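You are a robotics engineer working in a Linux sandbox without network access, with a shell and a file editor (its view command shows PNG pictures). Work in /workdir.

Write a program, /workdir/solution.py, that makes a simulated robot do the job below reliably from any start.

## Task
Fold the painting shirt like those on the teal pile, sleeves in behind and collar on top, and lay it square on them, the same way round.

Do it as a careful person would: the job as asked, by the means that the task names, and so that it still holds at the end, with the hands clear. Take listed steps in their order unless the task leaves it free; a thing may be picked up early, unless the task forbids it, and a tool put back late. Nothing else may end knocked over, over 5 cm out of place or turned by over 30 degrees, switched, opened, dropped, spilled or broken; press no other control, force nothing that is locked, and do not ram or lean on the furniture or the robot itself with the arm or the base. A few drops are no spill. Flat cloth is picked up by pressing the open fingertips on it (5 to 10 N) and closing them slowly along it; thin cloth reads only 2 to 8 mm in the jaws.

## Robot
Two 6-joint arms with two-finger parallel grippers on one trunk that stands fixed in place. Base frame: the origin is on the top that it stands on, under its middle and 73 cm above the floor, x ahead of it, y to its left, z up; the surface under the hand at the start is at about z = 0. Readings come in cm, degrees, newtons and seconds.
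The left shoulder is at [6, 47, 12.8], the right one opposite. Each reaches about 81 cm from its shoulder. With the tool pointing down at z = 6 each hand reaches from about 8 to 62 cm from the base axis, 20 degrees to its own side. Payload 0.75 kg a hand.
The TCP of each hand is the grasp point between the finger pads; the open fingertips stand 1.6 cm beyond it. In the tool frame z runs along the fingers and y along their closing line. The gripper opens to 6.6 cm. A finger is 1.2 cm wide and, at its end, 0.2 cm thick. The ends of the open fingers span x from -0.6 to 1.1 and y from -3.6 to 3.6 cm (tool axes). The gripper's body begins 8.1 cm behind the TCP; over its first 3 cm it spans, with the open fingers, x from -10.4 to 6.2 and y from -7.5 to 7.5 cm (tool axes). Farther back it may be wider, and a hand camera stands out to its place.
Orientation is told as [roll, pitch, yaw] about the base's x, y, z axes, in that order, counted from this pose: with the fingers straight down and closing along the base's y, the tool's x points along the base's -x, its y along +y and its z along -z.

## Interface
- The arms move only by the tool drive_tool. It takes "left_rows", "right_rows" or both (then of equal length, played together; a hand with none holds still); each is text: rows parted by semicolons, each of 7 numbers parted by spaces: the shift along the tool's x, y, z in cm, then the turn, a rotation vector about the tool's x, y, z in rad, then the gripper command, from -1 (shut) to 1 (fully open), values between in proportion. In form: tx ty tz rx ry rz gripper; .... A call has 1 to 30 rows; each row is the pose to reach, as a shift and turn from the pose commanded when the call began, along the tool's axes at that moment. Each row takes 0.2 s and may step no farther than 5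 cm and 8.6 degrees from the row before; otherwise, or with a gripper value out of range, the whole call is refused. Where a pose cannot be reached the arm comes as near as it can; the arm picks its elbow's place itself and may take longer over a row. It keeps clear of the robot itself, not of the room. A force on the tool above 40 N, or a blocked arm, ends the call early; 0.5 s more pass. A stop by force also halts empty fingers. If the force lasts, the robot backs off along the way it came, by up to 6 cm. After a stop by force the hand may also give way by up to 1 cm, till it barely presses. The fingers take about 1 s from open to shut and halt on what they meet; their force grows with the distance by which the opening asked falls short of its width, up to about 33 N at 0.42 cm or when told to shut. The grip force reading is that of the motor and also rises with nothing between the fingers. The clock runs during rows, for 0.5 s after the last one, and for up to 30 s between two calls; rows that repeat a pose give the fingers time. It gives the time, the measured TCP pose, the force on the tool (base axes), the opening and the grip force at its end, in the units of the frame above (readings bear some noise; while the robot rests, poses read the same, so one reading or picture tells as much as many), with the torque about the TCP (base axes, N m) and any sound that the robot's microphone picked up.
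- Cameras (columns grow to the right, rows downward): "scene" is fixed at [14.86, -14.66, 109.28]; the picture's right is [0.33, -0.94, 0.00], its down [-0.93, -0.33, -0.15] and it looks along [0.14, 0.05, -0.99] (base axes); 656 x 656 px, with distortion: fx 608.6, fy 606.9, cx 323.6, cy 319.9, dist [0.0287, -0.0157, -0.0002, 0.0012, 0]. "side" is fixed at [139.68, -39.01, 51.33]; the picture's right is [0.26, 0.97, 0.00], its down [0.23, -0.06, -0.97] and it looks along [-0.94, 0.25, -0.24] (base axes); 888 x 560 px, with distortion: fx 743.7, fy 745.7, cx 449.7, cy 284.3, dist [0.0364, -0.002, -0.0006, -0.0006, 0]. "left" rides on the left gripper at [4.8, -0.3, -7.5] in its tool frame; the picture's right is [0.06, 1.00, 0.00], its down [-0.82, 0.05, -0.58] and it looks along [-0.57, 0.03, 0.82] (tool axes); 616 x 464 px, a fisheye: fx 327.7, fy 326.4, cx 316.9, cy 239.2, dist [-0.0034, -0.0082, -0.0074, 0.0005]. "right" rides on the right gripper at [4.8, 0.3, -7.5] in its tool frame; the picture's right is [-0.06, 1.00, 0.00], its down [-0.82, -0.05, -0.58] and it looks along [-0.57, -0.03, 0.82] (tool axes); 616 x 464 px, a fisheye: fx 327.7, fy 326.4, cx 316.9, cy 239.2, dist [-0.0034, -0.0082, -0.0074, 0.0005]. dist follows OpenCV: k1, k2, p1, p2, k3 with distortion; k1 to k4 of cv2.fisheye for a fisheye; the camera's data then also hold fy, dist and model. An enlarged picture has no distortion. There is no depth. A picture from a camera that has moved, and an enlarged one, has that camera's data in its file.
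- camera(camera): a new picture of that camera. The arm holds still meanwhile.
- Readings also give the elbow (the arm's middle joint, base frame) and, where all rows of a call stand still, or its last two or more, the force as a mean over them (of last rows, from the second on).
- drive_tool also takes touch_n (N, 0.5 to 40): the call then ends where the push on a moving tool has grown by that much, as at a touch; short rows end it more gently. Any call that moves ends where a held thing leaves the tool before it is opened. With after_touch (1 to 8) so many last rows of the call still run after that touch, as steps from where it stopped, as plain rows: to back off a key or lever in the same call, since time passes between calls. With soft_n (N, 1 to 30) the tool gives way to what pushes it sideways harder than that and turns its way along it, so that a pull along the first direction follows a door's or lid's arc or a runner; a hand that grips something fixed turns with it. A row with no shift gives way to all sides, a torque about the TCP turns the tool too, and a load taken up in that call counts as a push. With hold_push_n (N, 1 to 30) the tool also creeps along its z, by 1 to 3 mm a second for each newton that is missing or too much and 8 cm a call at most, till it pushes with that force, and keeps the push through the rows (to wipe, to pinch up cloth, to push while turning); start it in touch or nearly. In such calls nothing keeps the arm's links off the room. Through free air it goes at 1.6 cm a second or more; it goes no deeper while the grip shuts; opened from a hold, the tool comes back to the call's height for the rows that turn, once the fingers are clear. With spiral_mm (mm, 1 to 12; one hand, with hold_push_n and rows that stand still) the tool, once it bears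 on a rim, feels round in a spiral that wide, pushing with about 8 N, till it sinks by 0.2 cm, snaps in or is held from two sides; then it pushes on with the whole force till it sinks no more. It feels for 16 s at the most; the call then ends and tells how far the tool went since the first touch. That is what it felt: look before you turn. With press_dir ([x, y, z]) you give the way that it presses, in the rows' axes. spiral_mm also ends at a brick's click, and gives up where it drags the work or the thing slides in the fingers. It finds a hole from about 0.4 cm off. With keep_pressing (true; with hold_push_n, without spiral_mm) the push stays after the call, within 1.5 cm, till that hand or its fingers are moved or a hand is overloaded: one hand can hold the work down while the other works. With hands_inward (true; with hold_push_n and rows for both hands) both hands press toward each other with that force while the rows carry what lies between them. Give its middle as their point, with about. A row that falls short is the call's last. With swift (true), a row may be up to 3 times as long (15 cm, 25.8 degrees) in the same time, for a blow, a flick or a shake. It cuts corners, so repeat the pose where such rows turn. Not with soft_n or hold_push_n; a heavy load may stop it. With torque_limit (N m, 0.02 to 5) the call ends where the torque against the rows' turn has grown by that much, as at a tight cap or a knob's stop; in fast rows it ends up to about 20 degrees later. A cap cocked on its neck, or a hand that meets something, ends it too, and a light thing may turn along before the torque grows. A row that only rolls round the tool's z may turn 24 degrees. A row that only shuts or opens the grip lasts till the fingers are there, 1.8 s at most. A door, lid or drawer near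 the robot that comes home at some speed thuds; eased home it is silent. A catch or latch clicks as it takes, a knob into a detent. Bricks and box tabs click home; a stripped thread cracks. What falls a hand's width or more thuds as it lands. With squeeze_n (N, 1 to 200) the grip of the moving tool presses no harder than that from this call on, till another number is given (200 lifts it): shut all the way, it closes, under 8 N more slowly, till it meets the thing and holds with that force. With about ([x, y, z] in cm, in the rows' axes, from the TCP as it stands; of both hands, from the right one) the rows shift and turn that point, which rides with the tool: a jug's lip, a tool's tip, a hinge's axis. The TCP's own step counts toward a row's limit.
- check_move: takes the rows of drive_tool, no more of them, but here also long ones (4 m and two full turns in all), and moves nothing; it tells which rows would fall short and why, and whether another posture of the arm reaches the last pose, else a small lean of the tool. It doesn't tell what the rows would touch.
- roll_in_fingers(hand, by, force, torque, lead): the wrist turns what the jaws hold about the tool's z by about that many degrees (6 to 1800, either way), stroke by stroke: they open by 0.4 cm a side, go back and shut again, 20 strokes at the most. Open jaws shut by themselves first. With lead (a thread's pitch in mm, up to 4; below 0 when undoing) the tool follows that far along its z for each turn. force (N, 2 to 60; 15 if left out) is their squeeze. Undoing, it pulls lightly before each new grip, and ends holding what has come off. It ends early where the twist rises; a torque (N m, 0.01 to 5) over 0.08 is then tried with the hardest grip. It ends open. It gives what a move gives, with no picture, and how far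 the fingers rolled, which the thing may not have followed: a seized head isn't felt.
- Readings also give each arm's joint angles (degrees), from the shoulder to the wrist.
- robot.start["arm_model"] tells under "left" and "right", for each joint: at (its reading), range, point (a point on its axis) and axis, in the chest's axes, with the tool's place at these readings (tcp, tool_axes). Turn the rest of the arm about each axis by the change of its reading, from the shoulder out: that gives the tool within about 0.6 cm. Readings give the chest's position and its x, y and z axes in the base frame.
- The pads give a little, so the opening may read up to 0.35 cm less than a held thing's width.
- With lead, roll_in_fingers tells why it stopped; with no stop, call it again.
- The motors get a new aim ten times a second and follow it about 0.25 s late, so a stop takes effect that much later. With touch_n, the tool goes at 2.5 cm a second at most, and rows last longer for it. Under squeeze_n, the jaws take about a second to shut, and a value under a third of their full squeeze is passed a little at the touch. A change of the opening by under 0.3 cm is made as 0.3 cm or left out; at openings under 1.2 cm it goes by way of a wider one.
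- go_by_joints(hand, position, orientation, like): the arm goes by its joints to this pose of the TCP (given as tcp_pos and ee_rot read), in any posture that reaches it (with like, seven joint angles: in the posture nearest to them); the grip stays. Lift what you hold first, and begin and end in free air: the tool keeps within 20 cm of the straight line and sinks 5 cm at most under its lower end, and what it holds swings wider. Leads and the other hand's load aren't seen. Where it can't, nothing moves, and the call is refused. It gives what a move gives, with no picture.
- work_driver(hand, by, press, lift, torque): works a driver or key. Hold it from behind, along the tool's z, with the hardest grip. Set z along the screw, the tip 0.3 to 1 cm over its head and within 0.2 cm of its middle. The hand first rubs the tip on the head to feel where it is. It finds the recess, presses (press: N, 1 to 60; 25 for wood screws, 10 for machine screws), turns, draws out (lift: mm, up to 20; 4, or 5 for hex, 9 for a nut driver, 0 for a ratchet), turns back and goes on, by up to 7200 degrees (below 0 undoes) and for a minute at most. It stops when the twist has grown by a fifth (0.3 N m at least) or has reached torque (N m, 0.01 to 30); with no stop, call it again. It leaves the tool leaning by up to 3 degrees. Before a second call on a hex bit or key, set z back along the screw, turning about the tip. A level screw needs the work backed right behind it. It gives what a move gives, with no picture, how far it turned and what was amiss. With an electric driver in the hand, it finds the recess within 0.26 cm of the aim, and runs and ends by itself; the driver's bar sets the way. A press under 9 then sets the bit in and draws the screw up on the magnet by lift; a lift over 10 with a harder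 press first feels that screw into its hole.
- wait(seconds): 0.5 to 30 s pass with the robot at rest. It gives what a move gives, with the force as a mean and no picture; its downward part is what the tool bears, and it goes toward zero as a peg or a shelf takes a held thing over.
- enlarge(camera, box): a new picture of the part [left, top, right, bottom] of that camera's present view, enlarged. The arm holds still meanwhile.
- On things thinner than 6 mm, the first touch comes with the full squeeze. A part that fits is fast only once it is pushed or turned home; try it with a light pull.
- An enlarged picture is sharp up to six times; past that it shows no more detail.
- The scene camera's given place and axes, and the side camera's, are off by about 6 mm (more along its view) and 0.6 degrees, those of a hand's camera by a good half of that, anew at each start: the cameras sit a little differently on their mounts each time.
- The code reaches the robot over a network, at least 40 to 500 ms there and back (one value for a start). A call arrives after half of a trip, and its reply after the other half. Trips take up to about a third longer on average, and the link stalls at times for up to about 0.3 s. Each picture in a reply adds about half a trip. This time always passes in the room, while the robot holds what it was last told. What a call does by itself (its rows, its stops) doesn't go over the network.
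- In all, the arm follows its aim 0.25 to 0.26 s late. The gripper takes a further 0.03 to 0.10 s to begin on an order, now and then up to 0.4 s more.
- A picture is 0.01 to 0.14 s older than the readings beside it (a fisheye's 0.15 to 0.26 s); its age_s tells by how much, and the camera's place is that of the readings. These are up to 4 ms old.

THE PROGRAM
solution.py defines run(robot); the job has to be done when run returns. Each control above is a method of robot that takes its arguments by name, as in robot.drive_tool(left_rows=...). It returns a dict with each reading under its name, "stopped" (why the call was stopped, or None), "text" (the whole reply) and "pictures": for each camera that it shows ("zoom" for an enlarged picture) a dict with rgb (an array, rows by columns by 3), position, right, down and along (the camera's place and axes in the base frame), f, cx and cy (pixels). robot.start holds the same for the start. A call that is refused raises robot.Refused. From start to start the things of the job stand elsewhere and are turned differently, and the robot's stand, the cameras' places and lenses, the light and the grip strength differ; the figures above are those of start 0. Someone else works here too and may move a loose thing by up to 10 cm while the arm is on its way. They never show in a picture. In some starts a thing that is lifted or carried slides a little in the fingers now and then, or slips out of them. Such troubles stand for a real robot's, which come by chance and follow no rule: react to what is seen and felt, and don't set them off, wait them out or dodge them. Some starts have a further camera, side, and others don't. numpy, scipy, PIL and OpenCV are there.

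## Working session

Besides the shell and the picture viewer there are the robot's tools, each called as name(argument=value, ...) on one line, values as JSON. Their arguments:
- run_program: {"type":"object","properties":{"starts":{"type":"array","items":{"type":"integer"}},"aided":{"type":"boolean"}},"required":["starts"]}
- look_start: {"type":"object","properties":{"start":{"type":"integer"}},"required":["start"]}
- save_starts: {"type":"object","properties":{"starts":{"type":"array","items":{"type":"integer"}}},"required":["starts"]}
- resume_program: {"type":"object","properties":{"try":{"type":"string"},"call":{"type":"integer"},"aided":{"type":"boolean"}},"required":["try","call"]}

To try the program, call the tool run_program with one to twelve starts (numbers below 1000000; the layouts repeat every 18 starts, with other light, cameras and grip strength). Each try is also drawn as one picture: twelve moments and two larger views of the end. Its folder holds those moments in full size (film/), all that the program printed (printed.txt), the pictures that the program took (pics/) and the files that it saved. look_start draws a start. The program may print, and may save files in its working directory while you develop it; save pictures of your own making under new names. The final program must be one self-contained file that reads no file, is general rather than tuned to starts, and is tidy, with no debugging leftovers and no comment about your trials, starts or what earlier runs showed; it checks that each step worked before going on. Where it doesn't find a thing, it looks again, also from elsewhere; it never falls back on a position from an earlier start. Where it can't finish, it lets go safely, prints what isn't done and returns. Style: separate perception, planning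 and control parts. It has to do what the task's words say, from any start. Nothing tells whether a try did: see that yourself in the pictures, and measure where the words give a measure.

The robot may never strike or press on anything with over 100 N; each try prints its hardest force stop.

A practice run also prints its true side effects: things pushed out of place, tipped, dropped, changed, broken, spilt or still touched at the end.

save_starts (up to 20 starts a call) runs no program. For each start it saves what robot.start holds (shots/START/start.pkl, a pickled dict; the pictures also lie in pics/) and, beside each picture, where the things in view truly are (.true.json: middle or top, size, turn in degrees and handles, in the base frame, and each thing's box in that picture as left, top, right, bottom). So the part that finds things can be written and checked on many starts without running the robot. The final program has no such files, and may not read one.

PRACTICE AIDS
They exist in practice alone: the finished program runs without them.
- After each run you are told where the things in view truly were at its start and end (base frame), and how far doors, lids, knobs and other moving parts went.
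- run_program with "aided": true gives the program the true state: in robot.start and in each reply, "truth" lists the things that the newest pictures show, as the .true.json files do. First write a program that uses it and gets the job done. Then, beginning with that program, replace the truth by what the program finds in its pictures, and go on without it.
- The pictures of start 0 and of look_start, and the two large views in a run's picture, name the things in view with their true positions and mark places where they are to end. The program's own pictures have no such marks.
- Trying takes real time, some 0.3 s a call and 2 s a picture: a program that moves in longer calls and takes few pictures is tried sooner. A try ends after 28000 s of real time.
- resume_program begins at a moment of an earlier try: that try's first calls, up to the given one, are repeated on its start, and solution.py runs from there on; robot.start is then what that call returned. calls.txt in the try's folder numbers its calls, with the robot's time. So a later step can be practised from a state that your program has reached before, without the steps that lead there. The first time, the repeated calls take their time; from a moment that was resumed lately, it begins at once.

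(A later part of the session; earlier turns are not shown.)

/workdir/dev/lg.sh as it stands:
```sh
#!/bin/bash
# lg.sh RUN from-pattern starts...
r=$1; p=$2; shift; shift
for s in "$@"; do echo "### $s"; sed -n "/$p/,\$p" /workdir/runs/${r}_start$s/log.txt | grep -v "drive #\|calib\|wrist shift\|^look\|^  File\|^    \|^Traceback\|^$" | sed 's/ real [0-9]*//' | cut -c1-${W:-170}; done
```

```bash
cd /workdir && W=200 dev/lg.sh 047 "== fold_side" 2 3 5 6 11 | cut -c1-200
```

```text
### 2
== fold_side #61 t120
FIT [7.4,1.0,0.1] cuffs [[11.8,20.7],[11.2,-21.3]]
== slide_shirt #62 t120
FIT [6.2,-8.5,0.0] cuffs [[9.8,23.7],[11.3,-21.0]]
  shift [-0.25,0.5]
  shift [-1.0,0.75]
  pinched l[16.2,12.8,0.2] want[16.2,13.0] o0.22 r[44.7,5.6,0.3] want[44.4,5.2] o0.36
== fold_side #85 t169
FIT [7.2,-4.4,0.9] cuffs [[3.4,9.0],[12.1,-23.0]]
SIDE off the line 0.64 askew 0.63 uneven 1.72 [9.1,8.8,8.2,7.9,7.3,5.9,8.3] [16.8,22.2,21.2,15.8,15.9,15.8,15.4]
== slide_shirt #88 t174
FIT [5.6,9.2,-5.8] cuffs [[2.8,9.3],[10.2,-23.9]]
SIDE off the line 0.03 askew 0.56 uneven 1.69 [9.6,9.2,8.8,8.7,8.5,8.9,10.0] [17.4,23.9,21.1,15.7,15.8,15.7,15.4]
== slide_shirt #97 t191
FIT [5.4,9.5,-2.8] cuffs [[3.3,9.4],[9.5,-23.7]]
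SIDE off the line 0.03 askew 0.87 uneven 1.89 [9.6,9.4,8.7,8.5,8.5,10.1,10.1] [17.6,23.8,21.0,15.8,16.0,15.7,15.1]
  shift [-1.25,0.75]
  shift [0.75,-0.0]
  pinched r[14.1,-12.1,0.2] want[14.0,-12.5] o0.21 l[43.1,-5.9,0.9] want[42.9,-5.5] o0.48
== fold_in_half #120 t228
STRIP [7.4,1.2,8.1] width 0.77 bulge 1.17 dent 0.63 length 0.43 [10.3,9.8,9.0,8.1,7.5,6.8,10.0] [9.4,9.2,8.9,8.6,7.3,6.7,8.6]
  shift [-0.25,0.75]
  shift [-0.25,1.25]
== let_go #132 t246
== fold_in_half #134 t249
STRIP [7.5,2.0,6.8] width 0.55 bulge 1.25 dent 0.55 length 0.50 [9.5,9.4,9.0,8.5,7.8,7.3,9.0] [9.1,9.1,9.1,8.8,7.8,7.2,9.5]
  shift [-0.5,0.25]
  shift [-0.25,1.25]
== let_go #146 t266
== fold_in_half #148 t270
STRIP [8.0,2.9,5.3] width 0.61 bulge 1.46 dent 0.49 length 0.73 [9.1,9.1,8.8,8.2,7.9,8.0,8.3] [8.5,8.7,9.2,9.0,7.8,7.4,9.0]
  shift [-0.5,0.25]
  shift [-0.0,1.25]
== let_go #160 t287
<run_path>.Setback: the jaws take no cloth
END #162
### 3
== fold_side #61 t129
FIT [8.4,-3.1,-1.6] cuffs [[16.1,20.3],[9.5,-20.3]]
== slide_shirt #62 t129
FIT [5.8,-8.7,0.1] cuffs [[11.5,23.1],[9.7,-20.3]]
  shift [0.5,-0.25]
  shift [0.5,0.5]
  pinched l[17.7,12.0,0.1] want[17.6,12.2] o0.27 r[44.3,5.6,0.7] want[44.1,5.2] o0.41
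== fold_side #85 t167
FIT [7.9,-5.6,2.1] cuffs [[4.2,10.4],[11.2,-22.0]]
SIDE off the line 0.59 askew 2.32 uneven 1.39 [10.5,9.8,9.4,8.9,7.4,4.5,7.4] [17.2,21.6,20.9,15.8,15.8,15.6,15.5]
== slide_shirt #88 t171
FIT [5.4,9.7,-10.5] cuffs [[3.5,10.6],[10.4,-24.1]]
SIDE off the line 0.83 askew 0.47 uneven 1.36 [10.7,10.7,10.5,11.1,10.7,10.2,11.9] [16.9,23.9,21.3,15.7,15.7,15.6,15.5]
== slide_shirt #97 t188
FIT [5.0,10.2,-8.3] cuffs [[3.8,10.9],[9.6,-24.0]]
SIDE off the line 1.29 askew 1.99 uneven 1.33 [11.0,10.7,10.6,10.9,11.6,14.2,12.5] [17.2,24.1,21.2,15.8,15.9,15.6,15.3]
  shift [0.5,-0.25]
  shift [1.0,-0.5]
== let_go #115 t215
== fold_side #117 t219
FIT [5.7,9.8,-7.4] cuffs [[3.4,10.2],[9.4,-22.2]]
SIDE off the line 0.90 askew 1.33 uneven 1.38 [10.5,10.4,10.2,10.6,10.5,12.5,15.3] [17.1,22.3,20.8,15.7,15.7,15.7,15.6]
== slide_shirt #120 t223
FIT [5.3,9.2,-3.4] cuffs [[3.6,10.5],[9.4,-22.6]]
SIDE off the line 1.33 askew 2.07 uneven 0.97 [10.8,10.8,10.7,11.0,11.8,14.8,15.5] [17.0,22.7,20.6,16.0,15.9,15.8,15.4]
  shift [0.75,-0.25]
  shift [0.75,-0.25]
== let_go #138 t250
== fold_side #140 t254
FIT [6.1,8.9,-2.8] cuffs [[3.4,10.0],[8.8,-21.2]]
SIDE off the line 0.94 askew 1.48 uneven 0.90 [10.2,10.5,10.3,10.6,10.8,13.1,14.9] [16.6,21.3,20.2,15.7,15.9,15.6,15.5]
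  shift [0.75,-0.25]
  shift [0.5,-0.25]
== let_go #152 t271
<run_path>.Setback: the jaws take no cloth
END #154
### 5
== fold_side #62 t136
FIT [6.6,-0.4,-2.2] cuffs [[11.6,22.5],[13.2,-23.3]]
== slide_shirt #63 t136
FIT [6.3,-7.9,-1.1] cuffs [[9.6,23.9],[13.9,-21.6]]
  shift [-0.75,-1.75]
  shift [-0.25,-0.5]
  pinched l[16.5,13.4,0.6] want[16.5,13.7] o0.30 r[45.1,5.2,0.6] want[44.8,4.9] o0.42
== fold_side #86 t179
FIT [6.9,-6.4,2.7] cuffs [[3.6,10.7],[12.1,-23.0]]
SIDE off the line 0.17 askew 1.64 uneven 0.28 [10.7,10.3,9.5,9.2,8.4,7.4,6.9] [16.2,22.0,19.5,15.8,15.8,15.8,15.6]
== slide_shirt #89 t184
FIT [5.4,9.3,-4.8] cuffs [[3.7,11.2],[10.1,-24.3]]
SIDE off the line 0.39 askew 0.73 uneven 0.19 [11.2,10.9,10.2,9.9,9.7,9.7,9.4] [16.6,24.4,20.9,15.6,15.6,15.9,15.6]
  shift [0.25,-0.75]
  shift [-1.0,-1.75]
  pinched r[14.0,-13.5,0.1] want[13.9,-13.5] o0.30 l[42.5,-7.3,1.0] want[42.4,-7.0] o0.23
<run_path>.Setback: stopped in row 19 (right hand): the force on the tool passed its limit at 40 N (the readings are from after the stop) (hand on the other arm); the commanded pose is now the measure
END #109
### 6
== fold_side #73 t147
FIT [8.5,-0.3,0.2] cuffs [[12.5,22.4],[10.7,-21.5]]
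== slide_shirt #78 t152
FIT [6.0,-8.8,0.2] cuffs [[10.1,24.3],[10.2,-20.9]]
  shift [-0.25,-1.25]
  shift [0.75,-0.5]
  pinched l[16.3,12.7,0.2] want[16.2,13.3] o0.23 r[44.4,5.1,0.6] want[44.2,5.0] o0.23
== fold_side #109 t211
FIT [6.8,-4.9,0.6] cuffs [[4.0,9.8],[11.4,-23.2]]
SIDE off the line 0.87 askew 2.34 uneven 0.53 [9.9,9.4,8.5,8.0,6.9,5.1,5.5] [18.0,22.8,20.9,16.2,15.5,15.3,14.9]
== slide_shirt #120 t228
FIT [5.9,9.5,-6.5] cuffs [[3.2,10.1],[10.0,-24.1]]
SIDE off the line 0.08 askew 0.98 uneven 1.02 [10.2,10.0,9.7,9.4,8.4,7.9,10.4] [17.3,24.2,21.2,15.7,16.1,15.9,15.0]
== slide_shirt #133 t253
FIT [5.4,10.0,-2.3] cuffs [[3.3,9.6],[10.2,-24.3]]
SIDE off the line 0.13 askew 0.50 uneven 0.93 [9.6,9.5,9.2,9.2,8.5,8.2,10.2] [17.4,24.4,20.7,16.0,16.0,15.8,14.8]
  shift [0.5,-0.25]
  shift [-0.0,-1.75]
  pinched r[15.0,-12.4,0.1] want[14.9,-12.5] o0.31 l[43.3,-4.7,0.7] want[43.1,-4.5] o0.23
<run_path>.Setback: the way is out of reach
END #163
### 11
== fold_side #101 t218
FIT [7.6,-2.9,0.3] cuffs [[10.3,23.3],[11.6,-21.4]]
== slide_shirt #106 t224
FIT [5.5,-9.5,1.7] cuffs [[10.4,23.6],[12.7,-19.6]]
  shift [1.0,1.0]
  shift [-0.0,0.5]
  pinched l[15.4,12.2,0.1] want[15.4,12.2] o0.27 r[43.5,5.6,0.7] want[43.3,5.2] o0.36
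== fold_side #133 t281
FIT [7.1,-3.1,-2.1] cuffs [[3.1,9.0],[12.4,-24.0]]
SIDE off the line 0.82 askew 1.86 uneven 0.72 [9.2,9.1,8.5,8.5,7.2,5.2,5.9] [15.8,22.4,21.7,15.7,16.0,15.8,15.5]
== slide_shirt #140 t294
FIT [5.7,9.7,-8.4] cuffs [[2.7,9.1],[11.9,-24.2]]
SIDE off the line 0.27 askew 0.42 uneven 0.32 [9.5,9.5,9.6,10.0,9.6,10.3,11.4] [15.9,22.6,21.5,15.7,15.8,15.8,15.6]
== slide_shirt #149 t312
FIT [5.3,9.6,-2.0] cuffs [[3.7,9.0],[11.0,-24.1]]
SIDE off the line 0.26 askew 1.17 uneven 0.44 [9.2,9.1,9.0,9.3,10.0,11.2,12.1] [16.6,23.4,21.4,15.7,15.8,15.8,15.3]
  shift [-0.5,-0.0]
  shift [1.25,0.5]
== let_go #167 t345
== fold_side #169 t349
FIT [5.6,8.3,1.7] cuffs [[3.5,9.6],[9.8,-22.5]]
SIDE off the line 0.00 askew 0.08 uneven 0.44 [9.7,9.5,9.1,9.2,9.0,9.1,9.9] [16.6,22.7,20.8,16.0,15.9,15.6,15.5]
  shift [-0.5,0.25]
  shift [1.25,0.25]
== let_go #181 t369
== fold_side #183 t373
FIT [6.0,7.4,5.0] cuffs [[3.8,9.6],[8.9,-21.2]]
SIDE off the line 0.27 askew 0.54 uneven 0.39 [9.6,9.4,8.9,8.6,8.3,8.0,8.7] [16.5,21.2,20.4,16.0,15.7,15.5,15.5]
  shift [-0.5,0.25]
  shift [1.25,0.5]
== let_go #195 t393
<run_path>.Setback: the jaws take no cloth
END #197
```

```bash
cd /workdir && B=0,56,-36,36 S=0.55 C=6 python3 dev/b.py 047 fold_in_half 0 && ls runs/047_start1 | head -80 | tr '\n' ' '; cat shots/0/pics/000_scene.true.json | head -c 2500
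```

```text
calls.txt film film.png log.txt pics printed.txt solution.py v015_.png v016_.png v028_draw_apart.png v045_lay_out.png v061_lay_out.png v062_fold_side.png v071_slide_shirt.png v088_fold_side.png v097_slide_shirt.png v114_fold_in_half.png v130_dock_pile.png v131_dock_pile.png v137_dock_pile.png v143_dock_pile.png v149_dock_pile.png v155_dock_pile.png v156_lay_on_pile.png v167_peek.png v170_peek.png v177_laid.png v178_return_pile.png v184_return_pile.png v190_return_pile.png v194_final.png w019_draw_apart.png w032_lay_out.png w033_lay_out.png w049_lay_out.png w050_lay_out.png w075_slide_shirt.png w076_slide_shirt.png w101_slide_shirt.png w102_slide_shirt.png w118_fold_in_half.png w119_fold_in_half.png w159_lay_on_pile.png {"time_s": 0.0, "things": [{"name": "teal painting shirt", "centre": [31.2, 23.9, 3.2], "corners": [[41.8, 21.7, 0.2], [22.1, 32.0, 0.4], [20.2, 26.7, 0.4], [38.4, 13.4, 0.8]], "top_z": 11.1, "own_corners": [[23.6, 21.7, 0.1], [30.5, 24.1, 0.1], [38.2, 15.3, 0.1], [24.2, 30.2, 0.1]], "lies_open": 0.2, "neck": [39.9, 23.5, 0.5], "box": [86, 203, 215, 309]}, {"name": "folded teal shirt", "centre": [34.0, 47.7, 3.1], "size": [18.9, 22.9, 2.1], "yaw": 104.0, "tilt": 0, "foot_top_z": [2.1, 4.2], "box": [-17, 133, 79, 257]}, {"name": "folded teal shirt", "centre": [33.0, 46.5, 1.0], "size": [18.9, 22.9, 2.1], "yaw": 101.0, "tilt": 0, "foot_top_z": [-0.2, 2.2], "box": [-10, 150, 89, 263]}]}
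```

View /workdir/dev/m1.png

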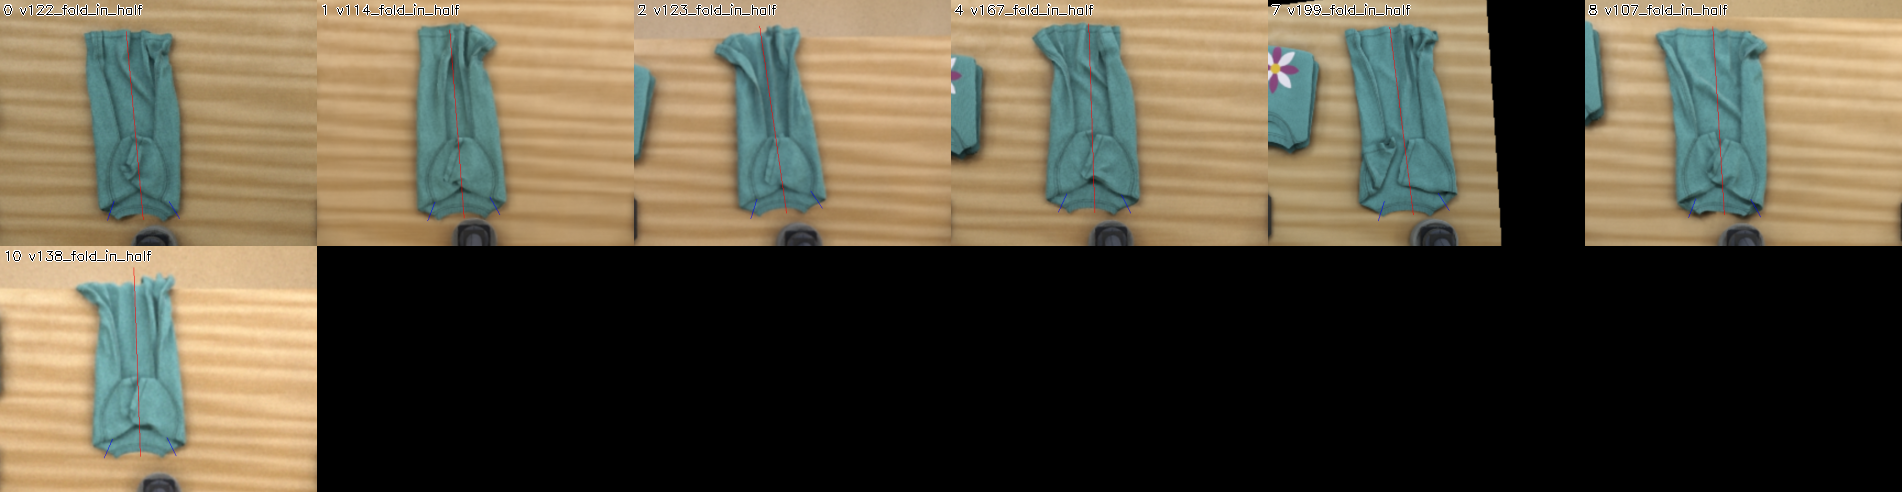

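```bash
cd /workdir && for s in 2 3 6 11; do echo "### $s"; grep -B3 "== let_go" runs/047_start$s/log.txt | grep "drive #" | cut -c1-200 | tail -6; done; echo; grep "drive #" runs/047_start6/log.txt | tail -12 | cut -c1-330; for s in 1 5; do echo "### $s"; sed -n '/== fold_side/,/== fold_in_half/p' runs/047_start$s/log.txt | grep -v "^  File\|^    [a-ce-z~]" | cut -c1-220 | head -70; done
```

```text
### 2
    drive #144 t263.0 n2  l tip[9.1,9.4,1.1] err[0.1,-0.0,0.1] F[1.0,-1.0,4.0] o4.56 r tip[12.1,-4.6,0.9] err[0.0,-0.5,-0.1] F[-1.0,-9.0,6.0] o4.56 
    drive #145 t264.7 n5 6.0 l tip[9.0,9.3,0.8] err[-0.0,-0.2,-0.2] F[0.0,7.0,9.0] o4.55 r tip[12.1,-4.4,0.9] err[0.0,-0.2,-0.1] F[-2.0,-8.0,9.0] o4.55 
    drive #146 t266.1 n4 6.0 l tip[10.7,8.6,0.6] err[-0.5,-0.1,-0.4] F[-3.0,7.0,7.0] o0.00 r tip[13.5,-2.9,0.8] err[-0.5,0.1,-0.2] F[-4.0,-9.0,8.0] o0.43 
    drive #158 t283.8 n2  l tip[9.6,10.2,1.1] err[0.1,-0.0,0.1] F[2.0,-1.0,4.0] o4.56 r tip[13.5,-3.8,0.9] err[0.0,-0.5,-0.1] F[-2.0,-7.0,7.0] o4.56 
    drive #159 t285.5 n5 6.0 l tip[9.5,10.0,0.8] err[0.0,-0.1,-0.2] F[2.0,4.0,9.0] o4.55 r tip[13.5,-3.6,0.8] err[0.1,-0.2,-0.2] F[-2.0,-8.0,10.0] o4.56 
    drive #160 t287.0 n4 6.0 l tip[11.2,9.3,0.6] err[-0.4,-0.1,-0.4] F[-4.0,6.0,7.0] o0.00 r tip[15.0,-2.1,0.9] err[-0.5,0.0,-0.2] F[-4.0,-8.0,8.0] o0.43 
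### 3
    drive #136 t247.2 n2  r tip[13.3,-14.0,1.0] err[-0.1,-0.0,0.0] F[-1.0,2.0,3.0] o4.59 l tip[41.4,-8.4,0.9] err[-0.4,0.2,-0.3] F[-7.0,12.0,5.0] o4.59 
    drive #137 t248.8 n5 6.0 r tip[13.3,-13.9,0.3] err[-0.1,0.1,-0.7] F[0.0,0.0,15.0] o4.52 l tip[41.7,-8.7,0.9] err[-0.1,-0.1,-0.3] F[-8.0,11.0,8.0] o4.59 
    drive #138 t250.2 n4 6.0 r tip[13.7,-12.0,0.2] err[-0.0,-0.3,-0.8] F[-2.0,-10.0,10.0] o0.37 l tip[42.8,-7.3,0.7] err[-0.2,-0.6,-0.5] F[6.0,-13.0,9.0] o0.00 
    drive #150 t268.0 n2  r tip[13.9,-12.8,1.0] err[-0.0,0.0,0.0] F[-1.0,2.0,3.0] o4.59 l tip[42.5,-8.1,0.9] err[-0.4,0.2,-0.3] F[-7.0,12.0,5.0] o4.59 
    drive #151 t269.6 n5 6.0 r tip[14.0,-12.6,0.3] err[-0.0,0.2,-0.7] F[-0.0,1.0,12.0] o4.56 l tip[42.7,-8.4,0.9] err[-0.2,-0.1,-0.3] F[-7.0,13.0,7.0] o4.59 
    drive #152 t271.1 n4 6.0 r tip[14.4,-10.7,0.2] err[0.0,-0.2,-0.8] F[-2.0,-10.0,10.0] o0.41 l tip[43.8,-6.9,0.7] err[-0.3,-0.6,-0.5] F[4.0,-11.0,9.0] o0.17 
### 6
### 11
    drive #179 t365.5 n2  r tip[16.1,-14.1,1.1] err[0.2,-0.1,0.1] F[0.0,2.0,3.0] o4.61 l tip[43.2,-5.6,0.7] err[-0.4,0.1,-0.5] F[-3.0,4.0,3.0] o4.61 
    drive #180 t367.4 n5 6.0 r tip[16.1,-13.9,0.3] err[0.3,0.1,-0.7] F[0.0,1.0,12.0] o4.56 l tip[43.5,-5.9,0.6] err[0.0,-0.2,-0.6] F[-9.0,11.0,8.0] o4.61 
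    drive #181 t369.1 n4 6.0 r tip[16.3,-12.1,0.3] err[0.3,-0.3,-0.7] F[-1.0,-10.0,11.0] o0.31 l tip[44.5,-4.5,0.4] err[-0.0,-0.8,-0.8] F[9.0,-14.0,10.0] o0.20 
    drive #193 t389.6 n2  r tip[16.8,-13.1,0.9] err[0.1,-0.0,-0.1] F[0.0,2.0,3.0] o4.56 l tip[44.2,-4.2,0.7] err[-0.5,0.2,-0.5] F[-8.0,12.0,2.0] o4.61 
    drive #194 t391.5 n5 6.0 r tip[16.8,-12.9,0.3] err[0.1,0.1,-0.7] F[0.0,-0.0,14.0] o4.52 l tip[44.7,-4.7,0.6] err[-0.1,-0.2,-0.6] F[-9.0,10.0,7.0] o4.61 
    drive #195 t393.1 n4 6.0 r tip[16.9,-11.0,0.3] err[0.1,-0.3,-0.8] F[-2.0,-9.0,10.0] o0.27 l tip[45.6,-3.2,0.4] err[-0.1,-0.8,-0.8] F[6.0,-12.0,8.0] o0.20 

    drive #152 t286.1 n2  r tip[14.5,-14.8,3.1] err[-0.2,0.0,0.1] F[1.0,1.0,3.0] o4.56 l tip[42.0,-6.1,2.2] err[0.1,0.4,-1.0] F[-7.0,14.0,0.0] o4.64 
    drive #153 t287.2 n2  r tip[14.6,-14.8,1.0] err[-0.1,-0.1,0.0] F[1.0,1.0,5.0] o4.56 l tip[42.0,-6.4,0.7] err[0.1,0.4,-0.5] F[-1.0,2.0,4.0] o4.64 
    drive #154 t288.9 n5 6.0 r tip[14.7,-14.6,0.1] err[-0.0,0.1,-0.9] F[-0.0,0.0,11.0] o4.56 l tip[42.1,-6.7,0.6] err[0.2,0.1,-0.5] F[-8.0,16.0,7.0] o4.60 
    drive #155 t290.5 n4 6.0 r tip[15.1,-12.7,0.2] err[0.0,-0.2,-0.8] F[-2.0,-8.0,12.0] o0.31 l tip[43.1,-5.4,0.7] err[0.1,-0.6,-0.5] F[5.0,-14.0,10.0] o0.23 
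    drive #156 t292.4 n6  r tip[16.4,-19.0,1.6] err[-0.1,-0.2,-0.4] F[3.0,8.0,-2.0] o0.27 l tip[44.4,-9.6,1.3] err[0.0,0.4,-0.6] F[-8.0,13.0,1.0] o0.23 
    drive #157 t296.0 n19  r tip[16.6,0.8,9.4] err[0.0,-5.6,8.0] F[-3.0,-11.0,-2.0] o0.27 l tip[44.3,-3.3,1.0] err[-0.1,-0.9,-0.6] F[9.0,-15.0,-2.0] o0.23  right hand out of reach, approached as far as the arm can: row 14 (row 14: the arm would meet the other arm; short by 1.8 cm and 1.0 degrees)
    drive #158 t296.9 n5  r tip[16.6,1.3,9.3] err[-0.0,-5.1,7.9] F[-3.0,-12.0,-1.0] o0.27 l tip[44.2,-2.9,0.9] err[-0.2,-0.5,-0.8] F[9.0,-14.0,-0.0] o0.23  right hand out of reach, approached as far as the arm can: row 1 (row 1: the arm would meet the other arm; short by 3.0 cm and 2.0 degrees)
    drive #159 t297.9 n5  r tip[16.6,1.6,8.8] err[0.1,-4.8,7.4] F[-1.0,-11.0,-1.0] o0.27 l tip[44.2,-2.9,0.8] err[-0.2,-0.5,-0.8] F[9.0,-15.0,-1.0] o0.23  right hand out of reach, approached as far as the arm can: row 1 (row 1: the arm would meet the other arm; short by 2.0 cm and 1.0 degrees)
    drive #160 t298.8 n5  r tip[16.6,1.9,8.7] err[0.0,-4.5,7.3] F[-2.0,-12.0,-1.0] o0.27 l tip[44.3,-2.9,0.8] err[-0.1,-0.5,-0.8] F[7.0,-14.0,-0.0] o0.23  right hand out of reach, approached as far as the arm can: row 1 (row 1: the arm would meet the other arm; short by 2.0 cm and 1.0 degrees)
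    drive #161 t299.8 n5  r tip[16.6,1.9,8.7] err[0.0,-4.5,7.3] F[-3.0,-10.0,-1.0] o0.27 l tip[44.3,-2.9,0.8] err[-0.1,-0.5,-0.9] F[8.0,-14.0,0.0] o0.23  right hand out of reach, approached as far as the arm can: row 1 (row 1: the arm would meet the other arm; short by 2.1 cm and 1.0 degrees)
    drive #162 t300.7 n5  r tip[16.6,1.9,8.6] err[0.0,-4.4,7.2] F[-3.0,-11.0,-1.0] o0.27 l tip[44.2,-2.8,0.8] err[-0.2,-0.4,-0.9] F[9.0,-14.0,-0.0] o0.23  right hand out of reach, approached as far as the arm can: row 1 (row 1: the arm would meet the other arm; short by 1.9 cm and 1.0 degrees)
    drive #163 t301.6 n5  r tip[16.6,2.0,8.6] err[0.0,-4.4,7.2] F[-3.0,-10.0,-0.0] o0.27 l tip[44.2,-2.8,0.8] err[-0.2,-0.4,-0.9] F[8.0,-14.0,-2.0] o0.23  right hand out of reach, approached as far as the arm can: row 1 (row 1: the arm would meet the other arm; short by 1.9 cm and 1.0 degrees)
### 1
== fold_side #61 t117 real 535
look #62 area 1497 true mid[26.7,0.6,0.4] corners[[49.5,16.0,0.2],[49.1,-15.0,1.1],[15.7,-23.8,0.7],[17.9,21.3,0.1]] neck[7.3,0.5,0.2] top2.3 open0.98
FIT [7.6,1.0,-0.5] cuffs [[12.3,22.5],[10.7,-25.1]]
== slide_shirt #62 t117 real 537
    drive #65 t123.5 n5  r tip[43.6,-12.7,1.4] err[0.1,-0.1,-0.1] F[1.0,2.0,3.0] o1.53 l tip[15.0,-6.2,1.6] err[-0.1,0.0,0.1] F[1.0,-1.0,7.0] o1.44 
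    drive #66 t125.3 n6 4.0 r tip[43.6,-12.7,0.2] err[0.1,-0.1,-1.3] F[1.0,1.0,13.0] o1.53 l tip[15.0,-6.2,1.6] err[-0.1,0.0,0.1] F[1.0,1.0,9.0] o1.44 
    drive #67 t127.3 n7 4.0 r tip[42.0,-22.0,0.2] err[0.1,0.3,-1.3] F[7.0,7.0,7.0] o1.53 l tip[13.7,-16.0,1.6] err[0.2,0.2,0.1] F[-3.0,14.0,6.0] o1.44 
    drive #68 t128.6 n4  r tip[41.7,-22.7,6.6] err[-0.2,-0.3,-2.9] F[0.0,0.0,-5.0] o1.53 l tip[13.3,-15.9,6.6] err[-0.2,0.2,-2.9] F[-1.0,6.0,-3.0] o1.44 
look #71 area 1504 true mid[25.2,-9.0,0.3] corners[[47.6,6.8,0.2],[47.6,-24.7,0.9],[14.8,-33.3,0.5],[14.2,14.7,0.1]] neck[5.8,-9.6,0.2] top1.5 open0.99
FIT [6.1,-9.0,0.3] cuffs [[10.2,24.4],[10.8,-24.7]]
    drive #74 t139.0 n4  l tip[16.1,15.6,4.7] err[-0.0,0.0,0.2] F[0.0,0.0,4.0] o6.60 r tip[43.1,6.8,4.4] err[-0.0,-0.2,-0.3] F[1.0,2.0,4.0] o6.57 
  shift [-1.75,-0.0]
  shift [-1.0,-1.75]
    drive #77 t140.2 n2  l tip[16.2,15.6,3.3] err[0.1,0.1,0.3] F[1.0,-0.0,4.0] o4.59 r tip[43.0,6.5,0.2] err[-0.1,-0.5,-3.0] F[9.0,14.0,-1.0] o4.59 
    drive #78 t141.2 n2  l tip[16.2,15.5,1.2] err[0.1,0.0,0.2] F[1.0,-1.0,4.0] o4.59 r tip[43.2,7.0,0.4] err[-0.1,-0.3,-0.8] F[2.0,2.0,2.0] o4.59 
    drive #79 t142.8 n5 6.0 l tip[16.2,15.3,0.4] err[0.1,-0.2,-0.6] F[1.0,0.0,14.0] o4.56 r tip[43.5,7.5,0.2] err[0.2,0.1,-1.0] F[-6.0,-11.0,6.0] o4.59 
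    drive #80 t144.2 n4 6.0 l tip[16.4,13.4,0.4] err[0.1,0.2,-0.6] F[-2.0,10.0,12.0] o0.21 r tip[44.6,6.2,0.2] err[0.2,0.8,-1.0] F[4.0,12.0,8.0] o0.27 
  pinched l[16.5,13.0,0.4] want[16.4,13.3] o0.21 r[44.6,5.5,0.2] want[44.3,5.0] o0.27
    drive #81 t145.8 n5  l tip[16.3,19.0,1.5] err[-0.2,0.2,-0.5] F[2.0,-7.0,-1.0] o0.21 r tip[44.9,10.8,1.2] err[0.3,-0.3,-0.8] F[-6.0,-11.0,1.0] o0.24 
    drive #82 t150.1 n19  l tip[16.7,-6.1,1.6] err[0.2,0.2,0.2] F[-0.0,0.0,4.0] o0.21 r tip[44.6,1.6,0.6] err[0.0,0.4,-1.1] F[5.0,10.0,4.0] o0.24 
    drive #83 t150.9 n1  l tip[16.4,-6.3,1.2] err[0.1,0.2,-0.2] F[-4.0,13.0,2.0] o0.21 r tip[44.5,1.4,0.6] err[0.0,0.4,-1.0] F[6.0,11.0,3.0] o0.24 
    drive #84 t157.7 n2  l tip[16.4,-6.5,1.1] err[0.1,0.1,-0.3] F[2.0,-6.0,3.0] o2.19 r tip[44.6,1.4,0.7] err[0.1,0.4,-0.9] F[-1.0,-2.0,-0.0] o2.16 
    drive #85 t159.5 n6  l tip[16.1,-8.3,6.5] err[-0.1,0.2,-2.9] F[-0.0,0.0,-5.0] o2.22 r tip[44.6,-1.3,7.1] err[0.1,-0.2,-2.6] F[0.0,0.0,-4.0] o2.16 
== fold_side #85 t160 real 847
look #88 area 1074 true mid[26.4,-7.7,0.6] corners[[47.4,-3.1,3.3],[49.5,-18.8,0.8],[15.7,-28.7,0.7],[15.1,-8.6,1.8]] neck[7.0,-5.2,0.2] top4.0 open0.72
FIT [7.1,-5.3,2.1] cuffs [[3.2,9.6],[9.7,-24.1]]
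SIDE off the line 0.59 askew 1.60 uneven 0.40 [9.7,9.5,8.8,8.3,7.8,6.4,6.4] [17.3,24.2,20.7,15.6,15.9,15.8,15.6]
== slide_shirt #88 t164 real 863
    drive #91 t170.2 n5  l tip[42.8,-0.0,1.4] err[-0.1,0.3,-0.1] F[2.0,-1.0,3.0] o1.50 r tip[14.5,2.2,1.3] err[0.1,0.1,-0.2] F[2.0,1.0,2.0] o1.44 
    drive #92 t172.0 n6 4.0 l tip[42.9,-0.2,0.7] err[-0.0,0.1,-0.8] F[-5.0,8.0,8.0] o1.50 r tip[14.4,2.4,1.1] err[0.1,0.2,-0.4] F[0.0,-4.0,8.0] o1.44 
    drive #93 t174.7 n10 4.0 l tip[41.8,12.0,0.7] err[-0.2,-0.6,-0.8] F[7.0,-9.0,9.0] o1.50 r tip[13.6,16.3,0.9] err[0.1,0.1,-0.6] F[-4.0,-16.0,5.0] o1.44 
    drive #94 t176.0 n4  l tip[41.5,12.9,6.2] err[-0.4,0.2,-3.3] F[0.0,-1.0,-4.0] o1.50 r tip[13.3,16.0,5.3] err[-0.2,-0.1,-4.1] F[-1.0,-0.0,-4.0] o1.44 
look #97 area 1124 true mid[24.3,5.1,0.5] corners[[45.9,7.9,1.4],[46.1,-8.8,1.1],[11.4,-15.4,0.9],[12.9,5.4,1.8]] neck[5.3,9.5,0.2] top2.4 open0.75
FIT [5.3,9.1,-3.6] cuffs [[3.2,10.3],[9.6,-24.2]]
SIDE off the line 0.01 askew 0.88 uneven 0.14 [10.3,10.1,9.5,9.4,9.0,8.4,8.5] [17.7,24.4,20.8,15.6,15.8,15.6,15.5]
    drive #100 t186.6 n4  r tip[13.3,-15.9,4.6] err[-0.0,-0.2,0.1] F[-0.0,1.0,4.0] o6.57 l tip[41.4,-8.3,4.3] err[-0.1,-0.1,-0.4] F[1.0,-2.0,3.0] o6.57 
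  shift [-1.25,-1.5]
  shift [-2.5,0.25]
    drive #103 t187.8 n2  r tip[13.4,-16.0,2.6] err[0.1,-0.2,-0.4] F[0.0,4.0,2.0] o4.59 l tip[41.7,-7.6,0.4] err[0.2,0.5,-2.7] F[9.0,-14.0,0.0] o4.56 
    drive #104 t188.8 n2  r tip[13.3,-15.6,1.1] err[0.1,0.0,0.1] F[-0.0,1.0,4.0] o4.59 l tip[41.3,-8.4,0.6] err[0.1,0.2,-0.6] F[1.0,-2.0,3.0] o4.56 
    drive #105 t190.3 n5 6.0 r tip[13.3,-15.5,0.1] err[0.1,0.1,-0.9] F[2.0,-1.0,14.0] o4.62 l tip[41.4,-8.8,0.4] err[0.1,-0.1,-0.8] F[-7.0,14.0,7.0] o4.53 
    drive #106 t191.7 n4 6.0 r tip[13.6,-13.4,0.1] err[0.1,-0.1,-0.9] F[-2.0,-9.0,11.0] o0.24 l tip[42.4,-7.7,0.4] err[-0.1,-1.0,-0.8] F[4.0,-12.0,9.0] o0.27 
  pinched r[13.7,-13.3,0.1] want[13.7,-13.5] o0.24 l[42.6,-6.8,0.4] want[42.7,-6.3] o0.27
    drive #107 t193.5 n5  r tip[15.6,-18.9,1.6] err[-0.1,-0.2,-0.4] F[2.0,8.0,-1.0] o0.24 l tip[44.4,-10.3,1.6] err[0.2,0.1,-0.3] F[-7.0,12.0,1.0] o0.27 
    drive #108 t197.9 n19  r tip[15.8,5.8,1.3] err[-0.0,-0.4,-0.1] F[-2.0,-7.0,2.0] o0.24 l tip[44.3,-2.3,0.7] err[0.1,-0.3,-1.0] F[5.0,-11.0,3.0] o0.27 
    drive #109 t198.7 n1  r tip[15.8,6.2,0.7] err[0.0,-0.3,-0.7] F[2.0,8.0,4.0] o0.24 l tip[44.3,-2.2,0.7] err[0.1,-0.4,-0.9] F[6.0,-12.0,2.0] o0.27 
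    drive #110 t210.1 n2  l tip[44.3,-1.9,0.7] err[0.2,-0.2,-1.0] F[3.0,-5.0,-0.0] o2.13 r tip[15.8,6.3,0.8] err[0.1,-0.2,-0.6] F[1.0,4.0,2.0] o2.22 
    drive #111 t211.9 n6  l tip[44.4,0.3,7.1] err[0.2,0.0,-2.6] F[-0.0,0.0,-5.0] o2.16 r tip[15.8,8.3,7.2] err[-0.0,-0.2,-2.2] F[3.0,11.0,-2.0] o2.25 
== fold_in_half #111 t212 real 1140
### 5
== fold_side #62 t136 real 633
look #63 area 1449 true mid[26.8,-1.9,0.4] corners[[50.0,13.1,0.2],[48.9,-18.5,1.3],[18.2,-23.1,0.1],[18.3,19.5,0.1]] neck[7.6,-1.7,0.2] top2.3 open0.97
FIT [6.6,-0.4,-2.2] cuffs [[11.6,22.5],[13.2,-23.3]]
== slide_shirt #63 t136 real 636
    drive #66 t143.7 n5  r tip[42.1,-15.2,1.4] err[0.0,-0.1,-0.1] F[2.0,1.0,2.0] o1.52 l tip[13.9,-8.0,1.8] err[0.1,-0.1,0.3] F[2.0,-1.0,10.0] o1.44 
    drive #67 t145.7 n6 4.0 r tip[42.1,-15.1,0.1] err[0.1,-0.1,-1.4] F[2.0,2.0,11.0] o1.52 l tip[14.0,-8.0,1.8] err[0.1,-0.1,0.3] F[3.0,-6.0,8.0] o1.41 
    drive #68 t147.7 n6 4.0 r tip[41.8,-21.8,0.2] err[-0.1,0.5,-1.4] F[7.0,8.0,8.0] o1.48 l tip[14.0,-15.6,2.0] err[0.5,0.6,0.5] F[-4.0,14.0,4.0] o1.44 
    drive #69 t149.3 n4  r tip[41.5,-22.5,6.4] err[-0.5,-0.1,-3.1] F[-1.0,-1.0,-6.0] o1.52 l tip[13.9,-15.5,7.3] err[0.4,0.7,-2.2] F[-2.0,6.0,-4.0] o1.48 
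look #72 area 1434 true mid[26.5,-9.0,0.4] corners[[49.3,6.5,0.2],[48.4,-25.4,1.3],[19.0,-28.1,0.1],[15.3,14.5,0.2]] neck[7.4,-9.7,0.2] top2.5 open0.96
FIT [6.3,-7.9,-1.1] cuffs [[9.6,23.9],[13.9,-21.6]]
    drive #75 t161.2 n4  l tip[16.2,16.1,4.5] err[-0.1,0.1,0.0] F[-0.0,-2.0,3.0] o6.57 r tip[43.7,6.8,4.2] err[-0.1,-0.2,-0.5] F[2.0,3.0,3.0] o6.57 
  shift [-0.75,-1.75]
  shift [-0.25,-0.5]
    drive #78 t163.4 n2  l tip[16.2,16.7,2.5] err[-0.1,0.7,-0.5] F[-0.0,8.0,2.0] o4.60 r tip[43.6,6.6,1.8] err[-0.1,-0.3,-1.4] F[4.0,8.0,2.0] o4.60 
    drive #79 t164.7 n2  l tip[16.2,16.1,0.7] err[-0.2,0.7,-0.3] F[-2.0,7.0,3.0] o4.60 r tip[43.8,6.9,0.7] err[-0.0,-0.3,-0.5] F[-0.0,-1.0,3.0] o4.60 
    drive #80 t166.5 n5 6.0 l tip[16.3,15.7,0.6] err[-0.1,0.3,-0.4] F[-1.0,5.0,10.0] o4.56 r tip[44.1,7.3,0.6] err[0.2,0.0,-0.6] F[-7.0,-12.0,7.0] o4.60 
    drive #81 t168.1 n4 6.0 l tip[16.7,13.4,0.6] err[0.0,0.3,-0.4] F[-1.0,10.0,10.0] o0.30 r tip[45.1,6.0,0.7] err[0.2,0.8,-0.5] F[7.0,14.0,9.0] o0.42 
  pinched l[16.5,13.4,0.6] want[16.5,13.7] o0.30 r[45.1,5.2,0.6] want[44.8,4.9] o0.42
    drive #82 t169.9 n5  l tip[15.6,18.4,1.5] err[-0.2,0.1,-0.5] F[2.0,-8.0,-2.0] o0.27 r tip[44.7,10.2,1.1] err[0.2,-0.4,-0.9] F[-6.0,-12.0,2.0] o0.38 
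    drive #83 t174.1 n17  l tip[15.8,-5.3,1.3] err[-0.0,0.6,-0.1] F[-3.0,12.0,1.0] o0.27 r tip[44.6,2.2,0.9] err[0.0,0.5,-0.8] F[5.0,11.0,6.0] o0.38 
    drive #84 t175.1 n1  l tip[15.9,-6.0,1.1] err[0.1,0.3,-0.3] F[4.0,-8.0,11.0] o0.30 r tip[44.6,2.0,0.9] err[0.0,0.6,-0.8] F[5.0,12.0,5.0] o0.38 
    drive #85 t176.7 n2  l tip[15.8,-6.2,1.2] err[0.0,0.1,-0.2] F[2.0,-10.0,7.0] o2.13 r tip[44.9,1.5,0.9] err[0.4,0.1,-0.8] F[6.0,9.0,5.0] o2.17 
    drive #86 t178.8 n6  l tip[15.6,-8.2,7.1] err[-0.1,0.1,-2.3] F[4.0,-17.0,2.0] o2.17 r tip[44.5,-0.7,6.7] err[0.0,-0.1,-3.0] F[-1.0,-2.0,-4.0] o2.17 
== fold_side #86 t179 real 934
look #89 area 1084 true mid[27.2,-8.7,0.6] corners[[49.1,-1.4,2.0],[50.6,-20.3,1.2],[19.5,-28.0,0.1],[14.5,-7.9,1.2]] neck[8.1,-7.2,0.2] top2.9 open0.73
FIT [6.9,-6.4,2.7] cuffs [[3.6,10.7],[12.1,-23.0]]
SIDE off the line 0.17 askew 1.64 uneven 0.28 [10.7,10.3,9.5,9.2,8.4,7.4,6.9] [16.2,22.0,19.5,15.8,15.8,15.8,15.6]
== slide_shirt #89 t184 real 944
    drive #92 t191.0 n5  l tip[42.7,0.2,1.2] err[0.0,0.1,-0.3] F[4.0,-3.0,4.0] o1.44 r tip[14.1,0.9,1.4] err[0.0,-0.2,-0.1] F[1.0,2.0,3.0] o1.48 
    drive #93 t193.0 n6 4.0 l tip[42.8,0.0,0.9] err[0.1,-0.1,-0.6] F[-2.0,3.0,8.0] o1.44 r tip[14.0,1.2,0.7] err[-0.1,0.1,-0.8] F[0.0,-5.0,8.0] o1.44 
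    drive #94 t196.0 n11 4.0 l tip[41.8,13.1,0.8] err[-0.2,-0.7,-0.7] F[7.0,-9.0,8.0] o1.48 r tip[13.5,16.0,0.6] err[-0.0,-0.2,-0.9] F[-4.0,-15.0,4.0] o1.44 
    drive #95 t197.6 n4  l tip[41.5,13.9,6.5] err[-0.4,0.1,-3.0] F[-1.0,0.0,-5.0] o1.44 r tip[13.4,15.8,5.1] err[-0.1,-0.3,-4.4] F[0.0,-3.0,-4.0] o1.48 
look #98 area 1140 true mid[25.3,4.7,0.5] corners[[47.6,10.5,1.2],[46.9,-10.2,1.3],[12.7,-15.9,0.2],[13.0,7.1,1.2]] neck[6.6,8.6,0.2] top2.5 open0.76
FIT [5.4,9.3,-4.8] cuffs [[3.7,11.2],[10.1,-24.3]]
SIDE off the line 0.39 askew 0.73 uneven 0.19 [11.2,10.9,10.2,9.9,9.7,9.7,9.4] [16.6,24.4,20.9,15.6,15.6,15.9,15.6]
    drive #101 t209.8 n4  r tip[13.5,-16.1,4.6] err[0.0,-0.3,0.1] F[1.0,3.0,4.0] o6.57 l tip[41.0,-9.0,4.2] err[-0.2,-0.1,-0.4] F[2.0,-3.0,3.0] o6.61 
  shift [0.25,-0.75]
  shift [-1.0,-1.75]
    drive #104 t211.9 n2  r tip[13.4,-15.9,3.1] err[-0.1,-0.1,0.1] F[0.0,2.0,4.0] o4.60 l tip[41.1,-8.6,2.2] err[-0.1,0.4,-1.0] F[-7.0,16.0,-0.0] o4.60 
    drive #105 t213.1 n2  r tip[13.5,-15.8,1.2] err[-0.0,-0.1,0.2] F[-1.0,2.0,4.0] o4.60 l tip[41.1,-8.9,1.0] err[-0.1,0.3,-0.2] F[-6.0,14.0,5.0] o4.56 
    drive #106 t214.9 n5 6.0 r tip[13.5,-15.7,0.1] err[0.0,-0.0,-0.9] F[-1.0,0.0,9.0] o4.56 l tip[41.2,-9.2,1.0] err[-0.1,0.1,-0.2] F[-10.0,16.0,7.0] o4.56 
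    drive #107 t216.6 n4 6.0 r tip[13.9,-13.9,0.1] err[-0.0,-0.5,-0.9] F[-1.0,-10.0,12.0] o0.30 l tip[42.1,-8.2,1.0] err[-0.4,-0.8,-0.2] F[4.0,-15.0,9.0] o0.23 
  pinched r[14.0,-13.5,0.1] want[13.9,-13.5] o0.30 l[42.5,-7.3,1.0] want[42.4,-7.0] o0.23
    drive #108 t218.6 n6  r tip[16.2,-19.1,1.7] err[-0.2,-0.2,-0.3] F[3.0,7.0,-1.0] o0.30 l tip[44.3,-10.0,1.4] err[0.0,0.2,-0.6] F[-8.0,16.0,0.0] o0.23 
    drive #109 t223.0 n19  r tip[16.7,5.4,4.0] err[0.3,-1.0,2.6] F[-1.0,-5.0,2.0] o0.30 l tip[45.7,-1.3,1.1] err[1.4,0.9,-0.6] F[-6.0,8.0,-1.0] o0.23 stopped in row 19 (right hand): the force on the tool passed its limit
Traceback (most recent call last):
<run_path>.Setback: stopped in row 19 (right hand): the force on the tool passed its limit at 40 N (the readings are from after the stop) (hand on the other arm); the commanded pose is now the measured one

END #109 real 1125
```

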